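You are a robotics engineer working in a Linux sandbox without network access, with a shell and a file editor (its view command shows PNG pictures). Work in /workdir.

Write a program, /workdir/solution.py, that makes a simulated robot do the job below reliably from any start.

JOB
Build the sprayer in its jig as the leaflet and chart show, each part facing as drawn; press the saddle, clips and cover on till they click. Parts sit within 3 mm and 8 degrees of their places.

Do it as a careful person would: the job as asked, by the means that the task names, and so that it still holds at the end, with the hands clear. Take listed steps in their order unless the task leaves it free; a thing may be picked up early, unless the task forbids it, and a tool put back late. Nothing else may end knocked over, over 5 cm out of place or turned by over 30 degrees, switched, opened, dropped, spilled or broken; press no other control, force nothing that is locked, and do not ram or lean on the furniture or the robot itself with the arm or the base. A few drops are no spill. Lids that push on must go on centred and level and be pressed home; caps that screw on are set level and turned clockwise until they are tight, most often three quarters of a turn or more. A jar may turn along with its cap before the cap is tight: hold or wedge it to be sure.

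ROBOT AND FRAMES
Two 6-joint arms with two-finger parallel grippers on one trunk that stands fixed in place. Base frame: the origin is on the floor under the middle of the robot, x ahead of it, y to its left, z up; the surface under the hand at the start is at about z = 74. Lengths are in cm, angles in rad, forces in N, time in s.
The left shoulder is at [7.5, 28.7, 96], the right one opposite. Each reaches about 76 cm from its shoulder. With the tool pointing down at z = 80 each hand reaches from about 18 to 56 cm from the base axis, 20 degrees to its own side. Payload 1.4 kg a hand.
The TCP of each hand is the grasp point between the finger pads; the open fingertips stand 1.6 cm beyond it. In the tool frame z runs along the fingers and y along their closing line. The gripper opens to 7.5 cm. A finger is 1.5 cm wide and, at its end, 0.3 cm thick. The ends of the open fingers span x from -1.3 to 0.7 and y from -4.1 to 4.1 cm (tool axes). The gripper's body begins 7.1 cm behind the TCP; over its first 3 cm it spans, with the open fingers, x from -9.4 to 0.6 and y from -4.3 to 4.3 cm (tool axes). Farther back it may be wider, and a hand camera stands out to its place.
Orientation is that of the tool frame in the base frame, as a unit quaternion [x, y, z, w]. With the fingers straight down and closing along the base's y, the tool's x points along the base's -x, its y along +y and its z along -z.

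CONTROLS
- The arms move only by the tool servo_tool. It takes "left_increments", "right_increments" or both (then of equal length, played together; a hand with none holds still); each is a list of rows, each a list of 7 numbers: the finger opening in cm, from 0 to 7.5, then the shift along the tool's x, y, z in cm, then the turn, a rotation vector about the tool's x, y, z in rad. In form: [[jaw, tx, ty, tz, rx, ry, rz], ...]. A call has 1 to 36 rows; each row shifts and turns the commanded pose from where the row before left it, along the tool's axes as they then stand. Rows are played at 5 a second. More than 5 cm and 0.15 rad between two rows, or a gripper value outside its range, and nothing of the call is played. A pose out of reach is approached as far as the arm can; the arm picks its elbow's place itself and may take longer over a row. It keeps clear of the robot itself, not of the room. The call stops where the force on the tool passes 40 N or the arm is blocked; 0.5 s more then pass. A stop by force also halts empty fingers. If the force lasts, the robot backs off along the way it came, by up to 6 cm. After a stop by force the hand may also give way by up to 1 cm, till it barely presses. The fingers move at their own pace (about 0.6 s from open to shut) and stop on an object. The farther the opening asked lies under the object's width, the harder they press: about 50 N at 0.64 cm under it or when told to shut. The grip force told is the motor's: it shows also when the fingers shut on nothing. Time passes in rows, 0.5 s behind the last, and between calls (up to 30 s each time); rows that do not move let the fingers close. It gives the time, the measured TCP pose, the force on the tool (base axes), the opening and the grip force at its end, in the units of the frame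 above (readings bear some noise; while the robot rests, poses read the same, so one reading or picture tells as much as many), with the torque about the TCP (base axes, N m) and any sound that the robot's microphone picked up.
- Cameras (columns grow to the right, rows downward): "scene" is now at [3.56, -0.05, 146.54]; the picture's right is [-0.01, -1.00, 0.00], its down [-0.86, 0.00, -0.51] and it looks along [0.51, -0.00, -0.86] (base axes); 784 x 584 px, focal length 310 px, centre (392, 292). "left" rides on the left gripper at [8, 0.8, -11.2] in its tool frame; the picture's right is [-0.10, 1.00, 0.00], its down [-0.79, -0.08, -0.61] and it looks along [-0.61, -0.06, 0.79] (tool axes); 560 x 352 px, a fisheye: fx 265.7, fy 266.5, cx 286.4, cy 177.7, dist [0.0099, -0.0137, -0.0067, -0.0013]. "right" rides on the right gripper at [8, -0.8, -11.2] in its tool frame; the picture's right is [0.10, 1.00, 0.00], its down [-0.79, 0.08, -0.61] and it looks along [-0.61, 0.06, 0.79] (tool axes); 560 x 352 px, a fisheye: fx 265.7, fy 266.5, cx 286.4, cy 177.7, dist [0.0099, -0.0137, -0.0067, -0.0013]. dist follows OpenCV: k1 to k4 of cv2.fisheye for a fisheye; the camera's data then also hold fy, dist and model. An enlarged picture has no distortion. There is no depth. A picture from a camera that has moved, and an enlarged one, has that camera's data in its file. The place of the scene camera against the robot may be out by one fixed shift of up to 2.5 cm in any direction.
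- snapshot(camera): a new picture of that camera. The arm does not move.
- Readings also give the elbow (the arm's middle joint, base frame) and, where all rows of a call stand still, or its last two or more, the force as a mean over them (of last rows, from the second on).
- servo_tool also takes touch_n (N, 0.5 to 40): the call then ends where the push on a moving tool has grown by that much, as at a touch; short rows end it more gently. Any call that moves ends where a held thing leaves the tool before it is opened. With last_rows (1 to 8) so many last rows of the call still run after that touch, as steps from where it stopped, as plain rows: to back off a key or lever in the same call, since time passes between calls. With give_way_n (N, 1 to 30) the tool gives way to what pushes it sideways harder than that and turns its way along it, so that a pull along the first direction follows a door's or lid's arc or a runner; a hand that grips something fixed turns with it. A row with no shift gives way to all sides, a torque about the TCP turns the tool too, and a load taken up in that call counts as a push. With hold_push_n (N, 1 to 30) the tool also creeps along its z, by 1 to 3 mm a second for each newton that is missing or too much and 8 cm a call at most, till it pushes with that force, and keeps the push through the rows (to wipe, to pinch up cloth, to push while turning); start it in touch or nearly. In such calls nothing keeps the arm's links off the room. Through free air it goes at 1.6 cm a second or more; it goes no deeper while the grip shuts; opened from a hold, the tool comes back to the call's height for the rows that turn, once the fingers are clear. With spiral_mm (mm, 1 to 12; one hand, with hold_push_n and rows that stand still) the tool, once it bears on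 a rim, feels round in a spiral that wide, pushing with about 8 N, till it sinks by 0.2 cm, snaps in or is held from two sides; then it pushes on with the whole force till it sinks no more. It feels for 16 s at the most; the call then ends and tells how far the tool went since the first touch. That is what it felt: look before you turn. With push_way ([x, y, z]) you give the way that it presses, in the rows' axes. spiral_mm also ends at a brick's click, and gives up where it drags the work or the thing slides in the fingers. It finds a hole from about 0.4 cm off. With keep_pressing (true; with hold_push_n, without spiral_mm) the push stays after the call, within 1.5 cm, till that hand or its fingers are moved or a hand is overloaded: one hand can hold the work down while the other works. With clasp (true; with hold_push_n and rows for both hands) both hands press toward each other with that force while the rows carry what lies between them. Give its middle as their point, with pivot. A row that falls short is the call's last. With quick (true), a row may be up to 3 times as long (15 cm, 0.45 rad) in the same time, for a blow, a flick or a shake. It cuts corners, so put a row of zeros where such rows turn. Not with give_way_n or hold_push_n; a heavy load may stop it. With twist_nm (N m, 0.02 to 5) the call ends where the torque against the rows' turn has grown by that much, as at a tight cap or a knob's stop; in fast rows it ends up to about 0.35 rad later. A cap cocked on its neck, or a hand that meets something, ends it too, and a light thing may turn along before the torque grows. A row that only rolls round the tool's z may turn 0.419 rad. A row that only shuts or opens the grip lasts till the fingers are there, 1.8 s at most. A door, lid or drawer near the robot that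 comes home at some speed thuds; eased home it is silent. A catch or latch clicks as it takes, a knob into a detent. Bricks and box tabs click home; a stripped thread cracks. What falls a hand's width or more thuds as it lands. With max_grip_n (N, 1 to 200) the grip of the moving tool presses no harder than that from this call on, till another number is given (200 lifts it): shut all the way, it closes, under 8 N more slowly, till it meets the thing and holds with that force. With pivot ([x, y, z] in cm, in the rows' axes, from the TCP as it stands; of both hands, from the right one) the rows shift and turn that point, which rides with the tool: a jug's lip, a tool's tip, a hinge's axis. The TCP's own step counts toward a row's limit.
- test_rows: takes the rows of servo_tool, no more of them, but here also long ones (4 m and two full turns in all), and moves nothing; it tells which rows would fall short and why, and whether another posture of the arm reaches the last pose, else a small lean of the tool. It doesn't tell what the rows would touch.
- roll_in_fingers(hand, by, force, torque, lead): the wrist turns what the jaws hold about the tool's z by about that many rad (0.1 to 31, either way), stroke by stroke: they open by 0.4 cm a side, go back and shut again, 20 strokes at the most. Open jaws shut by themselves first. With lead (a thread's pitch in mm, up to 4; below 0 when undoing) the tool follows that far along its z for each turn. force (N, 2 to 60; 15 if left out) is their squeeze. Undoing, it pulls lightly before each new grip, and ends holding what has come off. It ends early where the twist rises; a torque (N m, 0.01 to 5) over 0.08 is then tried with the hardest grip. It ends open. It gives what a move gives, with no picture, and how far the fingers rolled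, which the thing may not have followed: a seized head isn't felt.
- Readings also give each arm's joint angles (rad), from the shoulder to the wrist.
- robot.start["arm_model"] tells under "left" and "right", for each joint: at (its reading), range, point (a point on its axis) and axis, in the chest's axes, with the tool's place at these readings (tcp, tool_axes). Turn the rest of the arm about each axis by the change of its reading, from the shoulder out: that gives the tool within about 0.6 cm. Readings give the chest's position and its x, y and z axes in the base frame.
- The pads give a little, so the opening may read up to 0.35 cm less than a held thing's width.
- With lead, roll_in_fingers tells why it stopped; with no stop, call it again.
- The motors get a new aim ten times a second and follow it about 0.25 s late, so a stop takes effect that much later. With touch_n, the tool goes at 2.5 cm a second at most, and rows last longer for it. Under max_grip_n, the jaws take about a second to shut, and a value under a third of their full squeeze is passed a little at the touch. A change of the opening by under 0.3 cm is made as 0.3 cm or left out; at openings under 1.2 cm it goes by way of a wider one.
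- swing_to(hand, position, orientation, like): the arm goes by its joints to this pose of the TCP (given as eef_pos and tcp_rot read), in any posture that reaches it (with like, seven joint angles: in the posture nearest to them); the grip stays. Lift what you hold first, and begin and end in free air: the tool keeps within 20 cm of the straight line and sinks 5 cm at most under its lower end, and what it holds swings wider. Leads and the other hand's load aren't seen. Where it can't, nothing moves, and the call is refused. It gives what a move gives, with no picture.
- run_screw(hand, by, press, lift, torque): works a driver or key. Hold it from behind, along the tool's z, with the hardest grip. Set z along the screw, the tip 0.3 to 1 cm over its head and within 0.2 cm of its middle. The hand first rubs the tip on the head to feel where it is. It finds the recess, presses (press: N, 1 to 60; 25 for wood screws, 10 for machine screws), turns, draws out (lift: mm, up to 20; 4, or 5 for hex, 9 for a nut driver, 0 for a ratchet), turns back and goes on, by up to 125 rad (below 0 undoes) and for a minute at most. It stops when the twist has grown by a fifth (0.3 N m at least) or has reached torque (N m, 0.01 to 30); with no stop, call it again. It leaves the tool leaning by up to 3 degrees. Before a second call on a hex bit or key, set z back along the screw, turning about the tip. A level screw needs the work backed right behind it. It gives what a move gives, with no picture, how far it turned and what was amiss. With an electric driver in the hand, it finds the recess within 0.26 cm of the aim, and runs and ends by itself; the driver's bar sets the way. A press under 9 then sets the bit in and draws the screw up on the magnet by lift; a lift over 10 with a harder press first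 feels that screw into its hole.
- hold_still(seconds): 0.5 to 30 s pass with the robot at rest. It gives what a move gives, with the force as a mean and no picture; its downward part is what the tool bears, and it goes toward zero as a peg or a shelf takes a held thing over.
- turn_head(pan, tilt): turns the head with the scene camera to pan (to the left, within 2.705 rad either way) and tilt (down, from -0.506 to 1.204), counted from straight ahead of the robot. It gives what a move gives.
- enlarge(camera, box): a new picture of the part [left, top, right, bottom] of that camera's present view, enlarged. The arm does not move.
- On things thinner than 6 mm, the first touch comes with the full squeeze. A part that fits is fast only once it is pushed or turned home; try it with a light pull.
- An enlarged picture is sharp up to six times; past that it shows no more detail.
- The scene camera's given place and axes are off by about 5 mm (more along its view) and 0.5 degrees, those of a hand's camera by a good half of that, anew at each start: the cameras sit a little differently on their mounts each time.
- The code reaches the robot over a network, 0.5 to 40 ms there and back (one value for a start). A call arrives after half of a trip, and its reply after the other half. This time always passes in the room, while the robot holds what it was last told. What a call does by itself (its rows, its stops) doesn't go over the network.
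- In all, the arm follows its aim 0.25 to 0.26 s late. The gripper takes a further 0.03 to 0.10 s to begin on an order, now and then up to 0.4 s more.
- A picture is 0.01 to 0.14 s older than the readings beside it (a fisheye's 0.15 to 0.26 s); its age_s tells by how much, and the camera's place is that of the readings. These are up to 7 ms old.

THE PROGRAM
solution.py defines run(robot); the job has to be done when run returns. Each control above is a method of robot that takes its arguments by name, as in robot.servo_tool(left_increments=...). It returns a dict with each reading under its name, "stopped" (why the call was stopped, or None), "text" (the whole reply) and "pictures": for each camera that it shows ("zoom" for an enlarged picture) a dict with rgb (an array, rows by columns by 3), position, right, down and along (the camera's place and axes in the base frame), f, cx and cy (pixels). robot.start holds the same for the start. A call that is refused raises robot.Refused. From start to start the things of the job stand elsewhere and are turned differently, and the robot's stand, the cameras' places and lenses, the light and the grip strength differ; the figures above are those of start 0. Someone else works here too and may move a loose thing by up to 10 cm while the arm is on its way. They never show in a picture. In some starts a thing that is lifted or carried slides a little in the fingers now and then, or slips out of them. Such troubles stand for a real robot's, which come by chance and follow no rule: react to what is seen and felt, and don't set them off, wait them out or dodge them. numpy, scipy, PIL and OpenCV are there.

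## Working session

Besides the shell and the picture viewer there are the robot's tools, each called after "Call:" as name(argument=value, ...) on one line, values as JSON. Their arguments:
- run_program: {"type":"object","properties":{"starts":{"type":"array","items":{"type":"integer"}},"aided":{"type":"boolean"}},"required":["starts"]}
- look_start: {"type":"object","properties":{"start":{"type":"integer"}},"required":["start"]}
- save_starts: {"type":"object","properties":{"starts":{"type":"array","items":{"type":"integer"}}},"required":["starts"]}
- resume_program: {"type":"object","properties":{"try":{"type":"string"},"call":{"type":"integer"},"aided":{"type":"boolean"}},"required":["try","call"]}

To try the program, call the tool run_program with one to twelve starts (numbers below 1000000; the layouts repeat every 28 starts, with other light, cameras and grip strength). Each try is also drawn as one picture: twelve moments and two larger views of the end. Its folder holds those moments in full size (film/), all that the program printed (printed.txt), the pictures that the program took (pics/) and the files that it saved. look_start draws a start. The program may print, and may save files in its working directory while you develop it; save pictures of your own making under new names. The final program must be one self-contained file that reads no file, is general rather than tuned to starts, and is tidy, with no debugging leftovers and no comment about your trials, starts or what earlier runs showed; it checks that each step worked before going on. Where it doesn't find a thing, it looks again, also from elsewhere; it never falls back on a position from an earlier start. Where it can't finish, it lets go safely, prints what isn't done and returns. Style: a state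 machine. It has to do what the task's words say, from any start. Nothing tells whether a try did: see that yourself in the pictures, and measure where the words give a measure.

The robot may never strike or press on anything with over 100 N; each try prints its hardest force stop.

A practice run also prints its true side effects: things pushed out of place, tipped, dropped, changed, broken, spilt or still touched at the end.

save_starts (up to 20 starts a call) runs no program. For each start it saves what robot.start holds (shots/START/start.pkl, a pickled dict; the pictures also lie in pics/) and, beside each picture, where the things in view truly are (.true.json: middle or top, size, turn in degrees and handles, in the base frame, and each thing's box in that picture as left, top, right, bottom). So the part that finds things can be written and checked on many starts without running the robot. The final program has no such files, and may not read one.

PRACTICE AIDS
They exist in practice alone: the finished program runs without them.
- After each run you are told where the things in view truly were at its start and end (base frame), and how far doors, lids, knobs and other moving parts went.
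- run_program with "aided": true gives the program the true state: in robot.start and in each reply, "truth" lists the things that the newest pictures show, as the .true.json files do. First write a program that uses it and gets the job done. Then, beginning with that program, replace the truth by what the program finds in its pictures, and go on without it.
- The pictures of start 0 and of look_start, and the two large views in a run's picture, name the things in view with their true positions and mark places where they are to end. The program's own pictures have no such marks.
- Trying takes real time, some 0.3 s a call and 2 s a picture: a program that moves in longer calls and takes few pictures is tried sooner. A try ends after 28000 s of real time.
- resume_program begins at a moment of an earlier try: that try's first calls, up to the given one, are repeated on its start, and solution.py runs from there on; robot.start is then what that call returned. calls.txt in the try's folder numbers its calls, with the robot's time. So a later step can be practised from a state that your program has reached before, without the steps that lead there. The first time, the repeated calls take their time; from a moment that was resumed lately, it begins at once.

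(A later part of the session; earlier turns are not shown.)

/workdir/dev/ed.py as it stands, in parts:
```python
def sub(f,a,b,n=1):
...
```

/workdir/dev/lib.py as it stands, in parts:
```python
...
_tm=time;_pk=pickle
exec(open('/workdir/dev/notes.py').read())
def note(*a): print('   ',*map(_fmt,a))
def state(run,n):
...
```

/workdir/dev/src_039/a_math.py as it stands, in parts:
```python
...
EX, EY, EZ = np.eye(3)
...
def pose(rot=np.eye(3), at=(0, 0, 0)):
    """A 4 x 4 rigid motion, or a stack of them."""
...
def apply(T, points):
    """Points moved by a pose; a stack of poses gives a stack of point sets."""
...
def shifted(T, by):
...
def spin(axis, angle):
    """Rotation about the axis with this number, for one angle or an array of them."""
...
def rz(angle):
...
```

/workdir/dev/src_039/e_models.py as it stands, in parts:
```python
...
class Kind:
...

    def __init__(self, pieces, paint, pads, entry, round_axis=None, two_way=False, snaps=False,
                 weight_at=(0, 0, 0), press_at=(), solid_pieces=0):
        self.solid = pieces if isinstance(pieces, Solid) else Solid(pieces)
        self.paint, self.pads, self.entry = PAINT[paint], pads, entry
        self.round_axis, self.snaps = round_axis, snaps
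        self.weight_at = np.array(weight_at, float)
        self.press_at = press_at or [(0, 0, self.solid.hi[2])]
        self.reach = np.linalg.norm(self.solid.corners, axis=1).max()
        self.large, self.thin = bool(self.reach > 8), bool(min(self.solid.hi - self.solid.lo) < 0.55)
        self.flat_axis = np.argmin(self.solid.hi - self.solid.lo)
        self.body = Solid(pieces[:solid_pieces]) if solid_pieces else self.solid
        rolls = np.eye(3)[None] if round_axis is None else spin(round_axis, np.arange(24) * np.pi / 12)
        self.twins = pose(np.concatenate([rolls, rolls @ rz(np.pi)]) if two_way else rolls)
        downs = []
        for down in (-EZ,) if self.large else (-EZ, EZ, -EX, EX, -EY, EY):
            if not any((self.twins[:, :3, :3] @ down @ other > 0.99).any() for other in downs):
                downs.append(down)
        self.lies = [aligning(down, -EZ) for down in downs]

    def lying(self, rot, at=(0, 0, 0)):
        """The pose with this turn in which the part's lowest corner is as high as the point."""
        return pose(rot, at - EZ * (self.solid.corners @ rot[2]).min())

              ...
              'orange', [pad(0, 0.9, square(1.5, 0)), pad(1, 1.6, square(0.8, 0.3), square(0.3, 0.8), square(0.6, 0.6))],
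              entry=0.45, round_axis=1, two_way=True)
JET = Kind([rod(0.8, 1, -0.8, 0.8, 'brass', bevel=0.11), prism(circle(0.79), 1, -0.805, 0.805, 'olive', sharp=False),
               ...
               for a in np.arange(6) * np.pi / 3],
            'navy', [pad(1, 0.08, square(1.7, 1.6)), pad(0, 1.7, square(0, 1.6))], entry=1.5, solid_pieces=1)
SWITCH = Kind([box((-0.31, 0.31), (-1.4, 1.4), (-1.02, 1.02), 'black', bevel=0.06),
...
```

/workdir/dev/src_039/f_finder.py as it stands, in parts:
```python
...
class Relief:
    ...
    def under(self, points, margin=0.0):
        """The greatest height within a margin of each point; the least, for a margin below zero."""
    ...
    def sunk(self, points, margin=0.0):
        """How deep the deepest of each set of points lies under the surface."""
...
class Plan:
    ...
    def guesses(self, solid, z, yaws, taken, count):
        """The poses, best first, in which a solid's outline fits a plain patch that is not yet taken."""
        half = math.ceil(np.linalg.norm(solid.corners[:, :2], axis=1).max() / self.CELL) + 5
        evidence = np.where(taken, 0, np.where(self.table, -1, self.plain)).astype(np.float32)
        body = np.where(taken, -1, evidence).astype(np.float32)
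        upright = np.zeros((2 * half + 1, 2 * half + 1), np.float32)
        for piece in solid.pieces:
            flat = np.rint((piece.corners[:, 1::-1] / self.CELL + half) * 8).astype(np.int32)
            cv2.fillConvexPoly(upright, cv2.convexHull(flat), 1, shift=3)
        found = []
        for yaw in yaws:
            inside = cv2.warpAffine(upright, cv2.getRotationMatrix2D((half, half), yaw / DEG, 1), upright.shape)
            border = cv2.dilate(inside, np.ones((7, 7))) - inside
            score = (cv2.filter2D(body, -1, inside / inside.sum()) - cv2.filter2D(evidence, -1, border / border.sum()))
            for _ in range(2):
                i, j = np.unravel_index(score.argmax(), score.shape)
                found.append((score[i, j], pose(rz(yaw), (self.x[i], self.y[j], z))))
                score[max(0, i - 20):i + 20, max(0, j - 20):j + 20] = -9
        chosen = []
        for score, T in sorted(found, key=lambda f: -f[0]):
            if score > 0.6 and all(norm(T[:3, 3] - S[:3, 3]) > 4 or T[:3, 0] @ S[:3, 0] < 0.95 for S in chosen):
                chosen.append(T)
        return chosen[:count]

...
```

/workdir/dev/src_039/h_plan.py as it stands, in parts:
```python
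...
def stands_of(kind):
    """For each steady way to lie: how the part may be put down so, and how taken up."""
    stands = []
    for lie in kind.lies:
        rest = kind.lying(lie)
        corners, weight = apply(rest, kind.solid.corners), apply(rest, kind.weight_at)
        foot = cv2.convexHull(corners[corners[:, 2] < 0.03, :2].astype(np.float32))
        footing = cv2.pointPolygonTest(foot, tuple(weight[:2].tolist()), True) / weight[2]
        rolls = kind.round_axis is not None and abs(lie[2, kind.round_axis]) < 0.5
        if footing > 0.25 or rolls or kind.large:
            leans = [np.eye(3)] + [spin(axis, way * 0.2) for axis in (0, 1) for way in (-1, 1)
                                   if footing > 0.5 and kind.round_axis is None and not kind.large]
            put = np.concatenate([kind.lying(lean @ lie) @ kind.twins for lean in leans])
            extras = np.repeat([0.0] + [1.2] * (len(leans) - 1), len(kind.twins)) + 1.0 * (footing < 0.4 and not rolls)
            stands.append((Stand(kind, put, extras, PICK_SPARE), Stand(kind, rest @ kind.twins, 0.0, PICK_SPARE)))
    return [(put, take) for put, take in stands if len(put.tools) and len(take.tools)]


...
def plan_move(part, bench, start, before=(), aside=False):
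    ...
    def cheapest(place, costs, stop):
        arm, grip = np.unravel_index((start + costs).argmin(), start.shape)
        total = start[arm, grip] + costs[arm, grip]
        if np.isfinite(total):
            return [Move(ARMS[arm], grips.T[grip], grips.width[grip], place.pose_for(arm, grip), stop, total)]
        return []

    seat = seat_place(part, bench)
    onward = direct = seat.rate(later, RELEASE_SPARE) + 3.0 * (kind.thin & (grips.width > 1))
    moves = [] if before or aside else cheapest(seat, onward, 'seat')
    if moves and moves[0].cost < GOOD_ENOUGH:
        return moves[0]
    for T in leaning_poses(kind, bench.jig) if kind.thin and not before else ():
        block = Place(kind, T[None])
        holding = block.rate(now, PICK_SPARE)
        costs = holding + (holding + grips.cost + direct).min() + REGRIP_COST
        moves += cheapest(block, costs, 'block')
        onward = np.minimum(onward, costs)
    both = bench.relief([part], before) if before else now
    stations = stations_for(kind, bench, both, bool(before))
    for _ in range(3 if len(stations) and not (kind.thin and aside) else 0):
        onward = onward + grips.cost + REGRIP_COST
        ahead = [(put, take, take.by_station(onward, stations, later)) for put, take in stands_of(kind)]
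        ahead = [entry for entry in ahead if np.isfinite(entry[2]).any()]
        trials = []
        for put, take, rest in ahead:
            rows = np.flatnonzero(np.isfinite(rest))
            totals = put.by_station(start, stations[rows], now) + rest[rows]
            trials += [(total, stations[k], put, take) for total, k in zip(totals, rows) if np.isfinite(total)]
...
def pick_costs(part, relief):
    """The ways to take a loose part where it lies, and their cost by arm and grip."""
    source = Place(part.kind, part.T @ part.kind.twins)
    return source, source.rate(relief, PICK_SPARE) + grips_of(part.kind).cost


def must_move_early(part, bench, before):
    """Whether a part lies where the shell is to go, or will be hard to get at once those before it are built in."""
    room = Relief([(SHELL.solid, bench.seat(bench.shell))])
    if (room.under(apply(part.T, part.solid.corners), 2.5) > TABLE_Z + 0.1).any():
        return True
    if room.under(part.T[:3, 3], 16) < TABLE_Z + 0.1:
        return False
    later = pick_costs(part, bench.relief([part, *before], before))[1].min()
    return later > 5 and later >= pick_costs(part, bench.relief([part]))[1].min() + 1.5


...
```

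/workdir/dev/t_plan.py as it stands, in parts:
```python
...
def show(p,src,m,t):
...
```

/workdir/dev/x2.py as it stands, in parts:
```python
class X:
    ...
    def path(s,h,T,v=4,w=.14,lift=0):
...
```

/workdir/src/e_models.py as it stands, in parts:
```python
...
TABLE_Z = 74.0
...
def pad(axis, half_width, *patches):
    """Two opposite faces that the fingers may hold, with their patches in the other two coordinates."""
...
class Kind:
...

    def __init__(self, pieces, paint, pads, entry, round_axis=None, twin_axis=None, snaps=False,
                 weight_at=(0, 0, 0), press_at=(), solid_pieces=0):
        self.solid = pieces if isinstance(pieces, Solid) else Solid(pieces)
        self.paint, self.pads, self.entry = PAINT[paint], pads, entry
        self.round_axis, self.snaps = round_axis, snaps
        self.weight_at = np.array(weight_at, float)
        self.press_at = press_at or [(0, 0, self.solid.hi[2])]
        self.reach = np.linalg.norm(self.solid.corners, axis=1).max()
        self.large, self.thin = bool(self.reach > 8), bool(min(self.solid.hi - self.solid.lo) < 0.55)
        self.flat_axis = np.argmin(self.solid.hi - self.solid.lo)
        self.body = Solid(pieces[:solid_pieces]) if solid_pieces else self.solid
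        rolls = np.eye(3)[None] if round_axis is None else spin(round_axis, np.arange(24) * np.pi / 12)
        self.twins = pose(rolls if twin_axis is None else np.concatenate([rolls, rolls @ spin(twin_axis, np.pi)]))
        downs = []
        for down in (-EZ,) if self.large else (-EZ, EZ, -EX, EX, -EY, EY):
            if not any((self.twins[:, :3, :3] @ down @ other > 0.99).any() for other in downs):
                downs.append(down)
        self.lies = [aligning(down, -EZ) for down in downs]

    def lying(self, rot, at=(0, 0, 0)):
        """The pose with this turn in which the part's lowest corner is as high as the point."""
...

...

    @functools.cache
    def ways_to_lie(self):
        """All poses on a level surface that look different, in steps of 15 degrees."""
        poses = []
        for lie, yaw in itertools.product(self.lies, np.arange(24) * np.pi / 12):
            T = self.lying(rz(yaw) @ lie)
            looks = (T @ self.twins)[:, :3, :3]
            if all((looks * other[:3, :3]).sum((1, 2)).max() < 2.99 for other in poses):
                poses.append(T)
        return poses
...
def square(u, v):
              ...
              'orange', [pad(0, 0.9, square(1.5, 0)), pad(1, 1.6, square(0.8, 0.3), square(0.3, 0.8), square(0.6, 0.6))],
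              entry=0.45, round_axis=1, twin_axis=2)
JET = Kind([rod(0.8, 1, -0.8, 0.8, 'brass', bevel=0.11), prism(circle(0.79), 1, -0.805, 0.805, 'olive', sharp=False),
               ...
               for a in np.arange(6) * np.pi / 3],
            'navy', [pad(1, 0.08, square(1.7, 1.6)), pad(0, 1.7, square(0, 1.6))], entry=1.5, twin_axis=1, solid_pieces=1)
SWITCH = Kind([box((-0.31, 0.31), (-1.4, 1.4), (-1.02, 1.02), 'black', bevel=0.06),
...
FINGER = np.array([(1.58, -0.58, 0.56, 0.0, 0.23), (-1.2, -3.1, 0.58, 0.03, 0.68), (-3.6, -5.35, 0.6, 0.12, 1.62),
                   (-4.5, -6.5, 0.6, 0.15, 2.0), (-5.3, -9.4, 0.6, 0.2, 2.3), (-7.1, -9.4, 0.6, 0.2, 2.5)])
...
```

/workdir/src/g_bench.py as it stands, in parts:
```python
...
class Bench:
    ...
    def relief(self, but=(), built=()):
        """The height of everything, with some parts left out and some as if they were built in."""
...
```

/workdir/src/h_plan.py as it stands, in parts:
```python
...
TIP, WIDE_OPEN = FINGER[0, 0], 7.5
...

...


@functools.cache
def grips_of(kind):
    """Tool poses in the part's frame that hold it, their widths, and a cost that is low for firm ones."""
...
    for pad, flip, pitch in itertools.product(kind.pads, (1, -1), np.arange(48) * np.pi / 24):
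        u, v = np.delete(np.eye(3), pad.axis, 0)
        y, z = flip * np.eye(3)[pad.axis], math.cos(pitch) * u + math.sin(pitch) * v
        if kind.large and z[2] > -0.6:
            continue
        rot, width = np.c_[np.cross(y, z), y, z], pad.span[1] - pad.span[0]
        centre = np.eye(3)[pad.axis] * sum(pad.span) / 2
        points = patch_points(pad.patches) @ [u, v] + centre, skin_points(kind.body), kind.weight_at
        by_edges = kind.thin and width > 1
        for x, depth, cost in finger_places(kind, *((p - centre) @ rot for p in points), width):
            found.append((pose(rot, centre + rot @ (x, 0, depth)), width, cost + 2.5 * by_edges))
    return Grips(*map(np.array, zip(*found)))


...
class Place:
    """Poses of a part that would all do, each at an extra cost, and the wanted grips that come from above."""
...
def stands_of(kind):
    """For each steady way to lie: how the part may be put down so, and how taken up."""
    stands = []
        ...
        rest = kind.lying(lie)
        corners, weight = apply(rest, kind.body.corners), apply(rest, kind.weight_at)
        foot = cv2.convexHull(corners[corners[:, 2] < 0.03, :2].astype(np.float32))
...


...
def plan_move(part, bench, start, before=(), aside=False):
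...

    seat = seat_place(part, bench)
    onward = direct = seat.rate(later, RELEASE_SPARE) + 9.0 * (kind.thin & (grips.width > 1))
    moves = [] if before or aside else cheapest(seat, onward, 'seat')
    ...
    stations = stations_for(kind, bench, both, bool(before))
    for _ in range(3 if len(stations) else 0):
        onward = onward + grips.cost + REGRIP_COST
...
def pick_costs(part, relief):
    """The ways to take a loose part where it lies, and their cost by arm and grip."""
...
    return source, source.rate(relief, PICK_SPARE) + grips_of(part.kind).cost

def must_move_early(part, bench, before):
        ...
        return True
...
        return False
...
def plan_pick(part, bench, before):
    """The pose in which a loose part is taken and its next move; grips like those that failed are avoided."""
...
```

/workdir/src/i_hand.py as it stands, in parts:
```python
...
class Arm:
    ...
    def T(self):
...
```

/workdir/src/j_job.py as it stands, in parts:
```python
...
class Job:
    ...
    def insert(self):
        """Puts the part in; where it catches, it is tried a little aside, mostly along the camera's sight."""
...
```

```bash
cd /workdir; cut -c1-150 runs/040_start65/log.txt | grep -v "faced\|sight"
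```

```text
    at [-1.00 -0.00 -0.01 37.96 -0.01 -0.01 1.00 19.51 -0.00 1.00 0.01 74.20 0.00 0.00 0.00 1.00]
    EDGE 0 7 0.25 cost 0.58 [37.96 19.52 75.58] t0 az0 r0 sl18.2
    down [-0.10 0.02 0.19] [-1.00 -0.10 3.80] gap 3.35 3.40 [-0.15 0.06 0.18]
       ## lifted gap 3.35 [38.6, 18.9, 77.4] y-26 t90
    EDGE 35 7 0.25 cost 1.75 [37.65 16.69 75.63] t35 az-90 r0 sl22.0
    down [0.00 -0.00 0.21] [0.30 3.00 4.70] gap 3.35 3.40 [0.05 -0.05 0.18]
       ## lifted gap 3.35 [38.6, 16.1, 77.6] y14 t90
    EDGE -35 7 0.25 cost 1.46 [37.77 16.73 75.62] t35 az-90 r0 sl22.0
    down [0.014 -0.019 -0.001] [-0.30 0.80 4.30] gap 3.35 3.40 [-0.033 -0.032 0.013]
       ## lifted gap 3.35 [38.6, 16.2, 77.6] y88 t90
       ## turned by -56 gap 3.35 [38.6, 17.3, 78.2] y90 t146
    EDGE 35 12 0.25 cost 1.75 [37.72 16.47 75.63] t35 az-90 r0 sl21.9
    down [0.08 -0.01 0.24] [-1.80 0.90 3.40] gap 3.31 3.40 [0.13 -0.08 0.22]
       ## lifted gap 3.31 [38.2, 16.2, 77.1] y91 t91
    EDGE -35 12 0.25 cost 1.46 [37.73 16.72 75.62] t35 az-90 r0 sl22.0
    down [0.15 -0.00 0.03] [-1.70 0.50 3.40] gap 3.31 3.40 [0.29 -0.06 0.04]
       ## lifted gap 3.31 [38.5, 16.2, 77.6] y47 t90
       ## turned by -56 gap 3.31 [38.7, 17.4, 78.1] y90 t146
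    EDGE 0 12 0.25 cost 0.58 [37.72 16.23 75.58] t0 az0 r0 sl16.8
    down [0.13 -0.20 0.13] [-0.40 0.20 4.90] gap 3.31 3.40 [0.08 -0.14 0.17]
       ## lifted gap 3.31 [38.4, 16.3, 77.4] y-77 t90
    survey: jig [55.44 7.34] boards [1, -1] missing []
    refound [-1.00 -0.00 -0.02 37.57 -0.02 0.00 1.00 16.80 -0.00 1.00 -0.00 74.28 0.00 0.00 0.00 1.00]
    EDGE 0 7 0.10 cost 0.58 [37.57 16.81 75.58] t0 az0 r0 sl17.2
    down [-0.04 0.05 0.27] [0.40 -0.60 3.70] gap 3.35 3.40 [-0.10 0.05 0.24]
       ## lifted gap 3.35 [38.2, 16.3, 77.3] y-52 t90
    EDGE -42 7 0.25 cost 1.92 [37.60 17.22 75.55] t42 az-89 r0 sl22.9
    down [0.38 0.02 0.15] [-2.10 0.00 3.70] gap 3.31 3.40 [0.55 0.00 0.15]
       ## lifted gap 3.31 [38.5, 16.5, 77.6] y60 t90
       ## turned by -67 gap 3.31 [38.8, 17.9, 78.1] y92 t157
    REPLY 820.30 stopped in row 11 (left hand): the held thing left the tool; the commanded pose is now the measured one [] ['stopped in row 11 (left 
    STOPPED Stopped('stopped in row 11 (left hand): the held thing left the tool; the commanded pose is now the measured one') gap 0.00 [0.70 0.00 2.6
    skip 42
    EDGE -35 7 0.10 cost 1.46 [37.58 16.84 75.62] t35 az-88 r0 sl22.5
    down [0.34 -0.02 0.15] [-1.80 -0.10 1.20] gap 3.35 3.40 [0.43 -0.04 0.16]
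       ## lifted gap 3.35 [38.5, 17.2, 77.7] y-45 t88
       ## turned by -56 gap 3.35 [38.7, 18.2, 78.9] y89 t140
    survey: jig [55.44 7.34] boards [1, -1] missing []
    refound [1.00 0.00 0.03 37.53 0.03 0.00 -1.00 17.54 -0.00 1.00 0.00 74.28 0.00 0.00 0.00 1.00]
    EDGE 35 7 0.10 cost 2.21 [37.52 17.97 75.63] t35 az-88 r0 sl22.5
    down [0.04 -0.03 0.29] [0.50 1.70 4.20] gap 3.35 3.40 [-0.10 -0.21 0.25]
       ## lifted gap 3.35 [38.4, 17.4, 77.1] y55 t91
    EDGE -35 7 0.50 cost 1.46 [37.54 17.74 75.62] t35 az-88 r0 sl22.6
    down [-0.13 0.02 0.03] [-2.10 1.60 4.90] gap 3.35 3.40 [-0.043 -0.082 0.030]
       ## lifted gap 3.35 [38.1, 17.0, 77.5] y71 t91
       ## turned by -56 gap 3.35 [38.1, 18.3, 77.8] y91 t146
    EDGE 35 7 0.50 cost 1.75 [37.37 17.46 75.63] t35 az-89 r0 sl22.5
    down [0.06 -0.06 0.20] [-0.90 1.70 4.60] gap 3.35 3.40 [0.10 -0.17 0.20]
       ## lifted gap 3.35 [38.1, 17.1, 77.4] y69 t92
    EDGE 0 25 0.25 cost 0.58 [37.42 17.34 75.58] t0 az0 r0 sl17.6
    down [-0.015 0.035 0.070] [-1.20 0.70 4.20] gap 3.31 3.40 [-0.041 0.035 0.081]
       ## lifted gap 3.31 [38.3, 16.9, 77.6] y-29 t90
    EDGE -35 25 0.25 cost 1.46 [37.41 17.52 75.62] t35 az-89 r0 sl22.7
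    down [0.51 -0.04 0.10] [-2.50 0.90 2.90] gap 3.31 3.40 [0.64 -0.06 0.15]
       ## lifted gap 3.31 [38.7, 17.1, 77.8] y-52 t89
       ## turned by -56 gap 3.31 [39.1, 18.2, 78.3] y91 t145
```

```bash
cd /workdir; cp -r src dev/src_039; grep -n "two_way" src/*.py; python3 - <<'EOF'
import sys; sys.path.insert(0,'/workdir/dev')
from ed import *
sub('e',"two_way=False","twin_axis=None")
sub('e',"two_way=True","twin_axis=2",0)
sub('e',"pose(np.concatenate([rolls, rolls @ rz(np.pi)]) if two_way else rolls)","pose(rolls if twin_axis is None else np.concatenate([rolls, rolls @ spin(twin_axis, np.pi)]))")
sub('e',"pad(0, 1.7, square(0, 1.6))], entry=1.5, solid_pieces=1)","pad(0, 1.7, square(0, 1.6))], entry=1.5, twin_axis=1, solid_pieces=1)")
sub('e',"return pose(rot, at - EZ * (self.solid.corners @ rot[2]).min())","return pose(rot, at - EZ * (self.body.corners @ rot[2]).min())")
sub('e','''    @functools.cache
    def ways_to_lie''','''    def on_its_face(self, T):
        """Whether this is a board that lies rather than stands."""
        return self.thin and abs(T[2, self.flat_axis]) > 0.7

    @functools.cache
    def ways_to_lie''')
sub('h','''@functools.cache
def grips_of(kind):''','''def nips_of(kind):
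    """Grips for a board that lies flat: the fingertips reach only just to two of its edges."""
    normal, tips = np.eye(3)[kind.flat_axis], np.array([(x, 0, TIP) for x in FINGER[0, 1:3]])
    for (along, across), face, flip, pitch, place in itertools.product(
            itertools.permutations(np.delete(np.eye(3), kind.flat_axis, 0)), (1, -1), (1, -1),
            np.arange(-7, 8) * np.pi / 24, (-0.7, 0, 0.7)):
        y, z = flip * along, face * math.cos(pitch) * normal + math.sin(pitch) * across
        rot = np.c_[np.cross(y, z), y, z]
        depths = tips @ rot.T @ normal * face
        foremost = rot @ tips[depths > depths.max() - 0.01].mean(0)
        yield pose(rot, place * across - 0.08 * face * normal - foremost), 2 * kind.body.hi @ along, 5.5 + abs(place)


@functools.cache
def grips_of(kind):''')
sub('h',"    found = []\n    for pad, flip, pitch","    found = list(nips_of(kind)) if kind.thin else []\n    for pad, flip, pitch")
sub('h',"+ 3.0 * (kind.thin & (grips.width > 1))","+ 9.0 * (kind.thin & (grips.width > 1))")
sub('h',"range(3 if len(stations) and not (kind.thin and aside) else 0)","range(3 if len(stations) else 0)")
sub('h',"    if room.under(part.T[:3, 3], 16) < TABLE_Z + 0.1:","    if part.kind.thin or room.under(part.T[:3, 3], 16) < TABLE_Z + 0.1:")
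sub('h',"corners, weight = apply(rest, kind.solid.corners)","corners, weight = apply(rest, kind.body.corners)")
sub('h','''    source = Place(part.kind, part.T @ part.kind.twins)
''','''    lift = part.kind.on_its_face(part.T) * np.clip(relief.sunk(apply(part.T, part.kind.body.corners), -0.4), 0, 0.5)
    source = Place(part.kind, shifted(part.T, lift * EZ) @ part.kind.twins)
''')
EOF
grep -n "def spin" -A8 src/a_math.py; cat dev/t_flat.py | head -30; sed -n 60,100p dev/lib.py
```

```text
src/e_models.py:180:    def __init__(self, pieces, paint, pads, entry, round_axis=None, two_way=False, snaps=False,
src/e_models.py:192:        self.twins = pose(np.concatenate([rolls, rolls @ rz(np.pi)]) if two_way else rolls)
src/e_models.py:272:              entry=0.45, round_axis=1, two_way=True)
src/e_models.py:282:              'black', [pad(0, 0.31, square(1.35, 1.0)), pad(1, 1.4, square(0.25, 1.0))], entry=0.71, two_way=True)
src/e_models.py:297:            entry=0.4, two_way=True, snaps=True, weight_at=(0, 0, 0.2))
src/e_models.py:299:              entry=0.41, two_way=True, snaps=True, weight_at=(0, 0, 0.3))
58:def spin(axis, angle):
59-    """Rotation about the axis with this number, for one angle or an array of them."""
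60-    i, j = (axis + 1) % 3, (axis + 2) % 3
61-    rot = np.zeros(np.shape(angle) + (3, 3))
62-    rot[..., axis, axis] = 1
63-    rot[..., i, i] = rot[..., j, j] = np.cos(angle)
64-    rot[..., j, i] = np.sin(angle)
65-    rot[..., i, j] = -rot[..., j, i]
66-    return rot
from t_plan import *
b=state('032_start56',600).bench
for i in (6,9,10):
  p=b.parts[i];p.built=False;k=p.kind
  for lie in k.lies:
    if abs(lie[2,k.flat_axis])<.9: continue
    for at,yaw in(((36,10,74),.3),((40,-25,74),2.),((52,25,74),4)):
        for lift in (float(sys.argv[1]),):
            p.T=shifted(k.lying(rz(yaw)@lie,at),lift*EZ);t=time.time();src,m=plan_pick(p,b,());print('%.2f'%(p.T[2,3]-74-lift),end='');show(p,src,m,time.time()-t)
  p.T=b.seat(p);p.built=True
        try:L.append(pickle.load(f))
        except EOFError:break
    fs=sorted((f for f in _g.glob(d+'/pics/*.png') if '/000_' not in f),key=lambda f:int(f.split('/')[-1].split('_')[0]))
    if L[0][2]['t']>0: fs=fs[len(fs)-sum(len(r.get('pictures',{})) for _,_,r,_ in L[1:]):]
    fs=iter(fs)
    for n,(name,k,r,tag) in enumerate(L):
        for c,p in r.get('pictures',{}).items(): p['file']=next(fs,None) if n else f'{d}/pics/000_{c}.png'
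    return L
def pic(p):
    from PIL import Image
    return dict(p,rgb=np.array(Image.open(p['file']).convert('RGB')))
def Q(r,h): return np.array(r[h+'_joint angles'])[[0,1,3,4,5,6]]
def mosaic_view(run,k=0):
    L=calls(runname(run));truth={}
    for n,a,r,t in [c for c in L[1:] if c[0]=='enlarge' and c[1]['camera']=='scene'][8*k:8*k+8]:
        for x in r.get('truth') or []: truth[x['name'],tuple(x['centre'])]=x
    return scene_of(run,k),list(truth.values())
import glob
def runname(a): return glob.glob('/workdir/runs/%s*'%a)[0].split('/')[-1]
def fits(run):
    f=open('/workdir/runs/%s/fits.pkl'%runname(run),'rb');L=[]
    while True:
        try:L.append(pickle.load(f))
        except EOFError:return L
class Recorder: pass
_tm=time;_pk=pickle
exec(open('/workdir/dev/notes.py').read())
def note(*a): print('   ',*map(_fmt,a))
def state(run,n):
    fs=sorted(_g.glob('/workdir/runs/%s/states/*.pkl'%runname(run)))
    return load_state([f for f in fs if int(f[-9:-4])<=n][-1],None)[0]
def offs(run): return int(open('/workdir/runs/%s/log.txt'%runname(run)).read().split()[0])
_C={}
def view_of(run,n,what=None):
    """the view of a logged fit, and its record"""
    run=runname(run)
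    if run not in _C:_C[run]=calls(run),fits(run)
    L,F=_C[run];f=[f for f in F if f[0]==n and what in(None,f[1])][0]
    v=View.of(pic(L[n-offs(run)][2]['pictures']['zoom']));v.T=f[6];v.others=[(TABLE,pose()),(hand_solid(max(f[10],0)),f[9])]
    return v,f
def scene_of(run,k=0):
```

```bash
cd /workdir/dev; cat t_plan.py; cat > t_flat.py <<'EOF'
from t_plan import *
rng=np.random.default_rng(int(sys.argv[1]))
for run,n in (('039_start65',324),('039_start67',400)):
 b=state(run,n).bench
 for i in (6,9,10):
  p=b.parts[i];k=p.kind;T0=p.T;was=p.built;p.built=False;p.failures=[]
  if not was:
    t=time.time();src,m=plan_pick(p,b,());show(p,src,m,time.time()-t)
  rel=b.relief([p]);done=0
  while done<4:
    at=np.r_[rng.uniform(35,62),rng.uniform(-35,35),74];at[2]=rel.under(at,k.reach)
    if at[2]-rel.under(at,-k.reach)>.1 or at[2]>75.1: continue
    lie=[l for l in k.lies if abs(l[2,k.flat_axis])>.9][rng.integers(2)]
    p.T=k.lying(rz(rng.uniform(0,7))@lie,at);done+=1
    for step in range(3):
        t=time.time();src,m=plan_pick(p,b,());print('  '+'  '*step,end='');show(p,src,m,time.time()-t)
        if m is None or m.stop=='seat': break
        p.T=m.target
  p.T=T0;p.built=was
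EOF
python3 t_flat.py 0 2>&1 | cut -c1-150
```

```text
import sys;sys.path.insert(0,'/workdir/dev')
from lib import *
def loadb(n):
    b=Bench();b.jig,b.boards,b.top,b.walls,Ts=pickle.load(open('/tmp/bench_%s.pkl'%n,'rb'))
    for p,T in zip(b.parts,Ts):p.T=T
    return b
def truthb(n):
    J,tr=pickle.load(open('/tmp/truth20.pkl','rb'))[n];b=loadb('28');b.jig=pose(at=(*J[:2,3],75));used=[]
    sh=int(round((J[0,3]-51.6)/.4));b.top=np.roll(b.top,sh,0);w=np.roll(b.walls,4*sh+30,0);w[:400]=b.walls[:400];w[-100:]=104;b.walls=w
    for p in b.parts:
        x=[x for x in tr if x['name'] in p.name and x not in used]
        if not x: p.T=None;continue
        x=x[0];used.append(x);R=rz((x['yaw']+90)*DEG)
        if x['tilt']>60 and p.kind.round_axis is None: R=R@(rx(np.pi/2) if p.kind is SADDLE else ry(np.pi/2))
        p.T=p.kind.lying(R,[*(np.array(x['centre'])-R@p.solid.middle)[:2],max(74,x['foot_top_z'][0])])
    for sd,p,off in((1,b.parts[6],(-2.6,2.5,1.6)),(-1,b.parts[10],(0,4.6,1.3))): b.boards[sd]=p.T@pose(at=-np.array(off))
    g=b.ground()
    for p in b.parts[1:-1]:
        if p.T is not None: p.T=shifted(p.T,EZ*g.sunk(apply(p.T,p.solid.corners)))
    return b
def desc(side,T):
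    q,s=inverse(side,T);return 't%2.0f az%4.0f r%2.0f sl%4.1f'%(angle_between(T[:3,2],-EZ)/DEG,math.atan2(T[1,2],T[0,2])/DEG,abs(math.asin(T[2,1]))/DEG,s)
def show(p,src,m,t):
    if m is None: print('  %-14s NONE at %s %.1fs'%(p.name,p.T[:3,3].round(1),t));return
    print('  %-14s %s %s w%.1f c%4.1f | %s | %s | %s %.1fs'%(p.name,src[:2,3].round(),'LR'[m.side<0],m.width,m.cost,desc(m.side,src@m.grip),desc(m.side,m.target@m.grip),m.stop if m.stop=='seat' else m.stop+'R'*m.rough+str(m.target[:2,3].round()),t))
def rest(p,T): return p.kind.lying(p.kind.levelled(T)[0][:3,:3],[*T[:2,3],apply(T,p.solid.corners)[:,2].min()])
def sim(b,limit=7.5):
    moves=0;t0=time.time();early=[]
    for i,p in enumerate(b.parts[1:-1],1):
        if p.T is not None and must_move_early(p,b,b.parts[:i]):
            t=time.time();src,m=plan_pick(p,b,b.parts[:i]);moves+=1;early.append(p.name.split()[-1])
            if m is None or m.rough or m.cost>limit+8: print(' clear',end='');show(p,src,m,time.time()-t)
            if m:p.T=rest(p,m.target)
    for p in b.parts:
        for k in range(4 if p.T is not None else 0):
            t=time.time();src,m=plan_pick(p,b,());moves+=1
            if m is None or m.rough or m.cost>limit+6*(m.stop!='seat') or k>1 or limit==0: show(p,src,m,time.time()-t)
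            if m is None or m.stop=='seat':break
            p.T=rest(p,m.target) if m.stop=='table' else m.target
        p.T=b.seat(p);p.built=True
    print('  moves',moves,early,'%.0fs'%(time.time()-t0),flush=True)
if __name__=='__main__':
  for n in sys.argv[2:]:
    b=truthb(int(n)) if int(n)<20 else loadb(n);print('bench',n,b.jig[:2,3].round(),flush=True);sim(b,float(sys.argv[1]))
  lamp board     [41. 45.] L w0.2 c 5.3 | t45 az  -0 r 0 sl29.9 | t45 az   0 r 0 sl 3.9 | seat 1.1s
    lamp board     [57. 29.] L w3.4 c29.5 | t15 az  23 r 0 sl 4.2 | t15 az -75 r 0 sl 2.6 | table[48. -1.] 0.6s
      lamp board     [48. -1.] R w3.4 c18.5 | t30 az 105 r 0 sl 5.7 | t50 az  90 r 0 sl 7.3 | block[50.  6.] 0.4s
        lamp board     [50.  6.] R w0.2 c 6.0 | t46 az  -9 r10 sl 6.2 | t45 az   0 r 0 sl 4.5 | seat 0.3s
    lamp board     [ 57. -35.] R w3.4 c18.5 | t30 az  74 r 0 sl 2.9 | t50 az  90 r 0 sl 7.3 | block[50.  6.] 0.4s
      lamp board     [50.  6.] R w0.2 c 6.0 | t46 az  -9 r10 sl 6.2 | t45 az   0 r 0 sl 4.5 | seat 0.3s
    lamp board     [36. 16.] L w3.4 c29.4 | t 8 az  76 r 0 sl20.6 | t19 az -75 r 0 sl 4.0 | table[48. -1.] 0.7s
      lamp board     [48. -1.] R w3.4 c16.1 | t34 az 105 r 0 sl 5.8 | t35 az  90 r 0 sl 3.9 | block[50.  6.] 0.5s
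        lamp board     [50.  6.] R w0.2 c 6.0 | t46 az  -9 r10 sl 6.2 | t45 az   0 r 0 sl 4.5 | seat 0.3s
    lamp board     [54.  2.] L w3.4 c18.1 | t45 az  34 r 0 sl 2.8 | t35 az -90 r 0 sl 9.9 | block[49. 18.] 0.5s
      lamp board     [49. 18.] L w0.2 c 6.0 | t46 az  10 r10 sl22.4 | t45 az   0 r 0 sl 3.9 | seat 0.3s
  charging board [ 45. -25.] R w0.2 c 4.1 | t38 az  89 r 0 sl13.3 | t37 az  90 r 0 sl 3.1 | seat 1.0s
    charging board NONE at [48.1 27.3 74.4] 0.7s
    charging board [46. 27.] L w4.0 c16.8 | t45 az -89 r 0 sl12.5 | t35 az -90 r 0 sl10.2 | block[49. 18.] 0.4s
      charging board [49. 18.] L w0.2 c 4.8 | t10 az  90 r10 sl 4.5 | t 0 az -56 r 0 sl 8.6 | seat 0.2s
    charging board NONE at [ 51.8 -29.1  74.4] 0.7s
    charging board [41. 26.] L w4.0 c27.4 | t 0 az  23 r 0 sl13.9 | t 0 az 105 r 0 sl 5.9 | table[54. 34.] 0.5s
      charging board [54. 34.] L w4.0 c16.8 | t45 az -75 r 0 sl 6.0 | t35 az -90 r 0 sl10.2 | block[49. 18.] 0.4s
        charging board [49. 18.] L w0.2 c 4.8 | t10 az  90 r10 sl 4.5 | t 0 az -56 r 0 sl 8.6 | seat 0.3s
  control board  [ 43. -19.] R w0.2 c 5.0 | t38 az  -1 r 0 sl29.1 | t38 az   0 r 0 sl 4.2 | seat 1.9s
    control board  [54. 30.] L w7.0 c15.7 | t45 az  22 r 0 sl18.9 | t35 az -90 r 0 sl11.6 | block[48. 18.] 0.4s
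      control board  [48. 18.] L w0.2 c 3.7 | t25 az  23 r10 sl15.8 | t23 az  -0 r 0 sl 8.6 | seat 0.2s
    control board  [60. 33.] L w2.6 c26.8 | t23 az   6 r 0 sl 4.6 | t11 az-105 r 0 sl19.1 | table[39. 21.] 0.5s
      control board  [39. 21.] L w2.6 c25.3 | t11 az  75 r 0 sl19.1 | t 0 az  90 r 0 sl15.0 | table[39. 21.] 0.6s
        control board  [39. 21.] L w7.0 c15.7 | t45 az -90 r 0 sl20.5 | t35 az -90 r 0 sl11.6 | block[48. 18.] 0.4s
    control board  NONE at [58.3 33.7 74.4] 0.7s
    control board  NONE at [61.3 27.3 74.4] 0.7s
  lamp board     [45. 35.] L w0.2 c11.7 | t22 az  -0 r 0 sl19.4 | t25 az -23 r10 sl 3.9 | block[54.  0.] 0.8s
    lamp board     [ 48. -19.] R w3.4 c19.1 | t30 az -80 r 0 sl 6.0 | t50 az  90 r 0 sl 4.8 | block[54.  0.] 0.4s
      lamp board     [54.  0.] R w0.2 c 6.3 | t46 az -10 r10 sl 7.5 | t45 az  -0 r 0 sl 3.8 | seat 0.3s
    lamp board     [36. 16.] L w3.2 c29.0 | t 0 az -24 r 0 sl19.9 | t 0 az 150 r 0 sl 4.6 | table[43. -3.] 0.7s
      lamp board     [43. -3.] R w3.4 c18.4 | t30 az -30 r 0 sl11.9 | t50 az  90 r 0 sl 4.8 | block[54.  0.] 0.5s
        lamp board     [54.  0.] R w0.2 c 6.3 | t46 az -10 r10 sl 7.5 | t45 az  -0 r 0 sl 3.8 | seat 0.3s
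    lamp board     [36. 15.] L w3.4 c19.2 | t30 az-146 r 0 sl10.0 | t50 az -90 r 0 sl 5.8 | block[54. 13.] 0.5s
      lamp board     [54. 13.] R w0.2 c 6.6 | t46 az  10 r10 sl 3.7 | t45 az  -0 r 0 sl 3.8 | seat 0.3s
    lamp board     [49. 30.] L w3.4 c18.8 | t45 az -63 r 0 sl15.7 | t35 az -90 r 0 sl 5.4 | block[54. 13.] 0.4s
      lamp board     [54. 13.] R w0.2 c 6.6 | t46 az  10 r10 sl 3.7 | t45 az  -0 r 0 sl 3.8 | seat 0.3s
  charging board [ 53. -36.] R w0.2 c 5.0 | t37 az  87 r 0 sl 3.1 | t37 az  90 r 0 sl 2.2 | seat 0.3s
    charging board [44. -5.] R w4.0 c19.4 | t45 az  45 r 0 sl22.1 | t35 az  90 r 0 sl 4.8 | block[54.  0.] 0.5s
      charging board [54.  0.] L w0.2 c 6.5 | t46 az -10 r10 sl13.2 | t45 az -90 r 0 sl 7.3 | seat 0.3s
    charging board [ 42. -18.] R w4.0 c29.0 | t 0 az  -4 r 0 sl11.4 | t 0 az  90 r 0 sl 5.0 | table[43. -3.] 0.5s
      charging board [43. -3.] L w4.0 c18.4 | t45 az -90 r 0 sl13.2 | t35 az -90 r 0 sl 5.7 | block[54. 13.] 0.3s
        charging board [54. 13.] R w0.2 c 6.1 | t46 az  10 r10 sl 3.8 | t45 az  90 r 0 sl 3.9 | seat 0.2s
    charging board [ 41. -26.] R w4.0 c19.4 | t45 az  55 r 0 sl26.7 | t35 az  90 r 0 sl 4.8 | block[54.  0.] 0.3s
      charging board [54.  0.] L w0.2 c 6.5 | t46 az -10 r10 sl13.2 | t45 az -90 r 0 sl 7.3 | seat 0.2s
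    charging board NONE at [ 50.1 -14.8  74.4] 0.6s
  control board  [ 51. -29.] R w0.2 c 4.6 | t30 az  -3 r 0 sl20.4 | t30 az  -0 r 0 sl 2.3 | seat 0.2s
    control board  NONE at [37.1 10.7 74.4] 0.6s
    control board  [ 60. -26.] R w2.6 c27.4 | t23 az -13 r 0 sl 3.8 | t11 az -60 r 0 sl 6.7 | table[44. -3.] 0.3s
      control board  [44. -3.] R w2.6 c25.9 | t11 az 120 r 0 sl 6.8 | t 0 az 180 r 0 sl 4.2 | table[44. -3.] 0.4s
        control board  [44. -3.] L w7.0 c16.4 | t45 az  -0 r 0 sl14.0 | t35 az -90 r 0 sl 7.2 | block[53. 13.] 0.3s
    control board  [61. 19.] L w7.0 c28.1 | t30 az  18 r 0 sl 4.5 | t19 az-120 r 0 sl10.6 | table[44. 11.] 0.3s
      control board  [44. 11.] L w7.0 c25.9 | t 4 az  60 r 0 sl11.0 | t 4 az  45 r 0 sl12.3 | table[44. 11.] 0.4s
        control board  [44. 11.] L w7.0 c25.9 | t 4 az  45 r 0 sl 9.8 | t 4 az  45 r 0 sl 9.8 | table[44. 11.] 0.4s
    control board  [58. 27.] L w7.0 c16.7 | t45 az -65 r 0 sl 7.2 | t35 az -90 r 0 sl 7.2 | block[53. 13.] 0.3s
      control board  [53. 13.] L w0.2 c 4.0 | t25 az  23 r10 sl 9.6 | t23 az  -0 r 0 sl 2.5 | seat 0.2s
```

```bash
cd /workdir/runs; python3 - <<'EOF'
import glob,re
n=0
for f in sorted(glob.glob('03[2-69]*/log.txt')):
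    cur=None
    for l in open(f):
        m=re.match(r'\d+ t=(\d+) real=\d+ (\w+) (.*)',l)
        if m: cur=m; continue
        m=re.match(r' +(\d+) sight (\S+) \[.*?\] \[(.*?)\]',l)
        if m and cur and 'board' in cur[3]:
            n+=1
            if max(abs(float(x)) for x in m[3].split())>8 or float(m[2])<0.25: print(f[:-8],cur[2],cur[3],l.strip())
print(n)
EOF
cat ../src/c_fit.py | sed -n 150,293p
```

```text
034_start43 approach control board 638 sight -0.19 [0.30 -0.03 0.03] [179.20 -17.30 -0.10]  s-0.0%
034_start43 look_again control board 640 sight -0.14 [-0.27 -0.03 0.07] [-178.90 17.00 0.60]  s-0.0%
034_start43 approach control board 652 sight -0.17 [-0.52 0.16 -0.03] [179.20 -16.90 0.30]  s-0.0%
034_start43 look_again control board 654 sight -0.14 [-0.24 -0.08 0.01] [-179.10 17.30 0.10]  s-0.0%
034_start61 approach lamp board 296 sight 0.37 [-0.34 -0.02 0.20] [-4.90 -12.40 178.40]  s-0.2%
039_start65 approach lamp board 326 sight 0.44 [-0.05 -0.27 -0.04] [-1.70 -179.90 -0.90]  s0.0%
039_start65 relocate lamp board 347 sight -0.11 [-0.56 -0.07 -0.07] [4.80 179.80 0.30]  s0.0%
348
    outward *= np.where((outward * pair.sum(1)).sum(1) < 0, -1, 1)[:, None]
    outward = np.where(outline[index, None], outward, unit(pair.sum(1)))
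    core = pair.sum(1) / np.maximum(1 + (pair[:, 0] * pair[:, 1]).sum(1), 0.3)[:, None]
    points = sharp + solid.edge_bevel[index, None] * (outward - core)
    rounded = solid.edge_bevel[index] / np.linalg.norm(run, axis=1)
    keep = view.shows(pixels) & ((np.minimum(along, 1 - along) > rounded) | (rounded > 0.15))
    rows = np.flatnonzero(keep)
    n = len(rows)
    probes = np.vstack([pixels[rows] + s * across[rows] for s in (0, -1.3, 1.3)])
    depth, paint, normal = cast([(solid, T)] + view.others, eye, view.rays(probes))
    depth, paint, normal = depth.reshape(3, n), paint.reshape(3, n), normal.reshape(3, n, 3)
    distance = np.linalg.norm(sharp[rows] - eye, axis=1)
    differs = (paint[1] != paint[2]) | ((normal[1] * normal[2]).sum(1) < 0.85) | (
        np.abs(depth[1] - depth[2]) > 0.7)
    hand = (paint[1:] == PAINT['hand']) & (depth[1:] < distance) & (solid.paints[0] != PAINT['hand'])
    seen = (depth[0] > distance - 0.04) & differs & ~hand.any(0)
    height = eye[2] + depth[1:] * view.rays(pixels[rows])[:, 2]
    contrast = normal[2, :, 2] - normal[1, :, 2] + np.clip(0.5 * (height[1] - height[0]), -0.6, 0.6)
    contrast = np.where(paint[1] == paint[2], contrast, 0)
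    weights = np.where(paint[1] == paint[2], np.clip(np.abs(contrast), 0.15, 0.8), 1.0)
    chosen = np.flatnonzero(seen)
    if len(chosen) > most:
        chosen = chosen[np.linspace(0, len(chosen) - 1, most).astype(int)]
    rows = rows[chosen]
    return Edges(points[rows], view.project(points[rows]), across[rows], paint[1:, chosen].T,
                 contrast[chosen], weights[chosen], index[rows], along[rows])


def edge_evidence(view, edges, reach):
    """Offsets across each edge point at which the picture has a fitting edge, and their strength."""
    stride = max(1.0, reach / 14)
    offsets = np.arange(-reach - 2 * stride, reach + 2.1 * stride, stride)
    tangent = np.c_[-edges.normals[:, 1], edges.normals[:, 0]]
    line = edges.pixels[:, None] + offsets[:, None] * edges.normals[:, None]
    sigma = 0.6 * round(stride)
    colours = sum(view.colours(line + s * tangent[:, None], sigma) for s in (-1.5, 0, 1.5)) / 3
    change = colours[:, 2:] - colours[:, :-2]
    slope = np.linalg.norm(change, axis=2)
    left, mid, right = slope[:, :-2], slope[:, 1:-1], slope[:, 2:]
    peak = (mid >= left) & (mid > right)
    places = offsets[2:-2] + stride * peak * 0.5 * (left - right) / np.minimum(left - 2 * mid + right, -1e-6)
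    floor = 0.025 + 0.09 * colours[:, 2:-2].mean(2)
    strength = peak * mid ** 2 / (mid ** 2 + floor ** 2)
    sides = colours[:, :-4], colours[:, 4:]
    for side in (0, 1):
        for paint in set(edges.paints[:, side]) - {PAINT['any']}:
            rows = np.flatnonzero(edges.paints[:, side] == paint)
            strength[rows] *= 0.1 + 0.9 * likeness(sides[side][rows], paint)
            if PAINTS[paint] in HUES or PAINTS[paint] == 'black':
                rows = rows[edges.paints[rows, 1 - side] == PAINT['any']]
                strength[rows] *= 1 - 0.7 * likeness(sides[1 - side][rows], paint)
    brighter = np.sign(change[:, 1:-1].sum(2))
    wrong = brighter * edges.contrast[:, None] < -0.25
    return places, np.where(wrong, 0.25, 1) * strength * view.shows(line[:, 2:-2], 1)


def edge_jacobian(view, edges, pivot):
    """Pixels that each edge point moves across its edge for a twist about the pivot."""
    c = apply(inv(view.T), edges.points)
    n = edges.normals
    pull = np.c_[n, -(n * c[:, :2]).sum(1) / c[:, 2]] * (view.f / c[:, 2:]) @ view.T[:3, :3].T
    return np.c_[pull, np.cross(edges.points - pivot, pull)]


def matched(places, strength, expected, sigma):
    """Soft choice among each point's candidates: the weight of the match and its offset."""
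    share = strength * np.exp(-0.5 * ((places - expected[:, None]) / sigma) ** 2)
    total = share.sum(1)
    return total / (total + 0.12), (share * places).sum(1) / (total + 1e-9), total


def best_shift(view, edges, reach):
    """The shift of the picture, within reach pixels, that lays most edge points on edges."""
    stride = max(1, round(reach / 22))
    rows = np.linspace(0, len(edges.pixels) - 1, min(350, len(edges.pixels))).astype(int)
    part = Edges(*(a[rows] for a in edges))
    grid = np.arange(-reach, reach + 0.1, stride)
    shifts = np.stack(np.meshgrid(grid, grid), -1).reshape(-1, 2)
    gap = 0.8 * stride + 0.8
    score = np.zeros(len(shifts))
    for paints in {tuple(p) for p in part.paints}:
        k = np.flatnonzero((part.paints == paints).all(1))
        at = part.pixels[k, None] + shifts
        a, b = (view.colours(at + s * part.normals[k, None], 0.6 * stride) for s in (-gap, gap))
        slope = ((a - b) ** 2).sum(2)
        fit = slope / (slope + (0.04 + 0.07 * (a + b).mean(2)) ** 2)
        fit *= (0.1 + 0.9 * likeness(a, paints[0])) * (0.1 + 0.9 * likeness(b, paints[1]))
        fit *= np.where(np.sign((b - a).sum(2)) * part.contrast[k, None] < -0.25, 0.25, 1)
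        score += part.weights[k] @ np.where(view.shows(at, 0), fit, 0.15)
    score *= 1 - 0.15 * (shifts ** 2).sum(1) / reach ** 2
    return shifts[score.argmax()]


Fit = namedtuple('Fit', 'T info score count')
SIZE_DOUBT = 0.018


def fit_pose(solid, T, views, info, reach=0.4, pivot=None, search=0.0, mean=None, most=900):
    """The solid's pose that best fits the views.

    info is the information matrix, about the pivot, of the expected pose (mean, else T).
    reach and search are how far, in cm, edges are looked for and the whole is shifted first.
    The solid may look a little larger or smaller than it is, so its size tells its distance only roughly.
    """
    mean = T if mean is None else mean
    pivot = apply(T, solid.middle) if pivot is None else pivot
    if search:
        view = views[0]
        edges = visible_edges(solid, T, view, most=most)
        if len(edges.pixels) > 8:
            scale = view.scale(edges.points.mean(0))
            shift = best_shift(view, edges, search * scale) / scale
            T = shifted(T, view.T[:3, :2] @ shift)
    size = 0.0
    for span in (reach, reach / 2, reach / 4, 0):
        sets = []
        for view in views:
            edges = visible_edges(solid, T, view, most=most)
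            if len(edges.pixels):
                scale = view.scale(edges.points.mean(0))
                pixels, close = max(3.0, span * scale, 0.06 * scale), max(1.3, 0.027 * scale)
                J, sight_line = edge_jacobian(view, edges, pivot), edges.points.mean(0) - view.T[:3, 3]
                swell = J[:, :3] @ sight_line * SIZE_DOUBT / solid.radius
                sets.append((edges.weights, np.c_[J, swell], pixels, close, *edge_evidence(view, edges, pixels)))
        if not sets:
            return Fit(T, info, 0.0, 0)
        prior = block_diag(info, 1)
        off, change = np.r_[twist_between(mean, T, pivot), 0], np.r_[np.zeros(6), size]
        for share in (0.6, 0.5, 0.42, 0.35, 0.3, 0.27, 0.27):
            total, pull, hit, count = prior.copy(), -prior @ off, 0.0, 0.0
            for weights, J, pixels, close, places, strength in sets:
                sigma = max(0.8, share * pixels)
                sure, offset, _ = matched(places, strength, J @ change, sigma)
                w = weights * sure / (4 * sigma ** 2) * min(1, 200 / len(J))
                total += J.T @ (w[:, None] * J)
                pull += J.T @ (w * offset)
                hit += weights @ np.minimum(1, 1.6 * matched(places, strength, J @ change, close)[2])
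                count += weights.sum()
            change = np.linalg.solve(total, pull)
        T, size, score = moved(T, change[:6], pivot), change[6], hit / count
    note_size(size * SIZE_DOUBT / solid.radius)  #dev
    return Fit(T, np.linalg.inv(np.linalg.inv(total)[:6, :6]), score, count)
```

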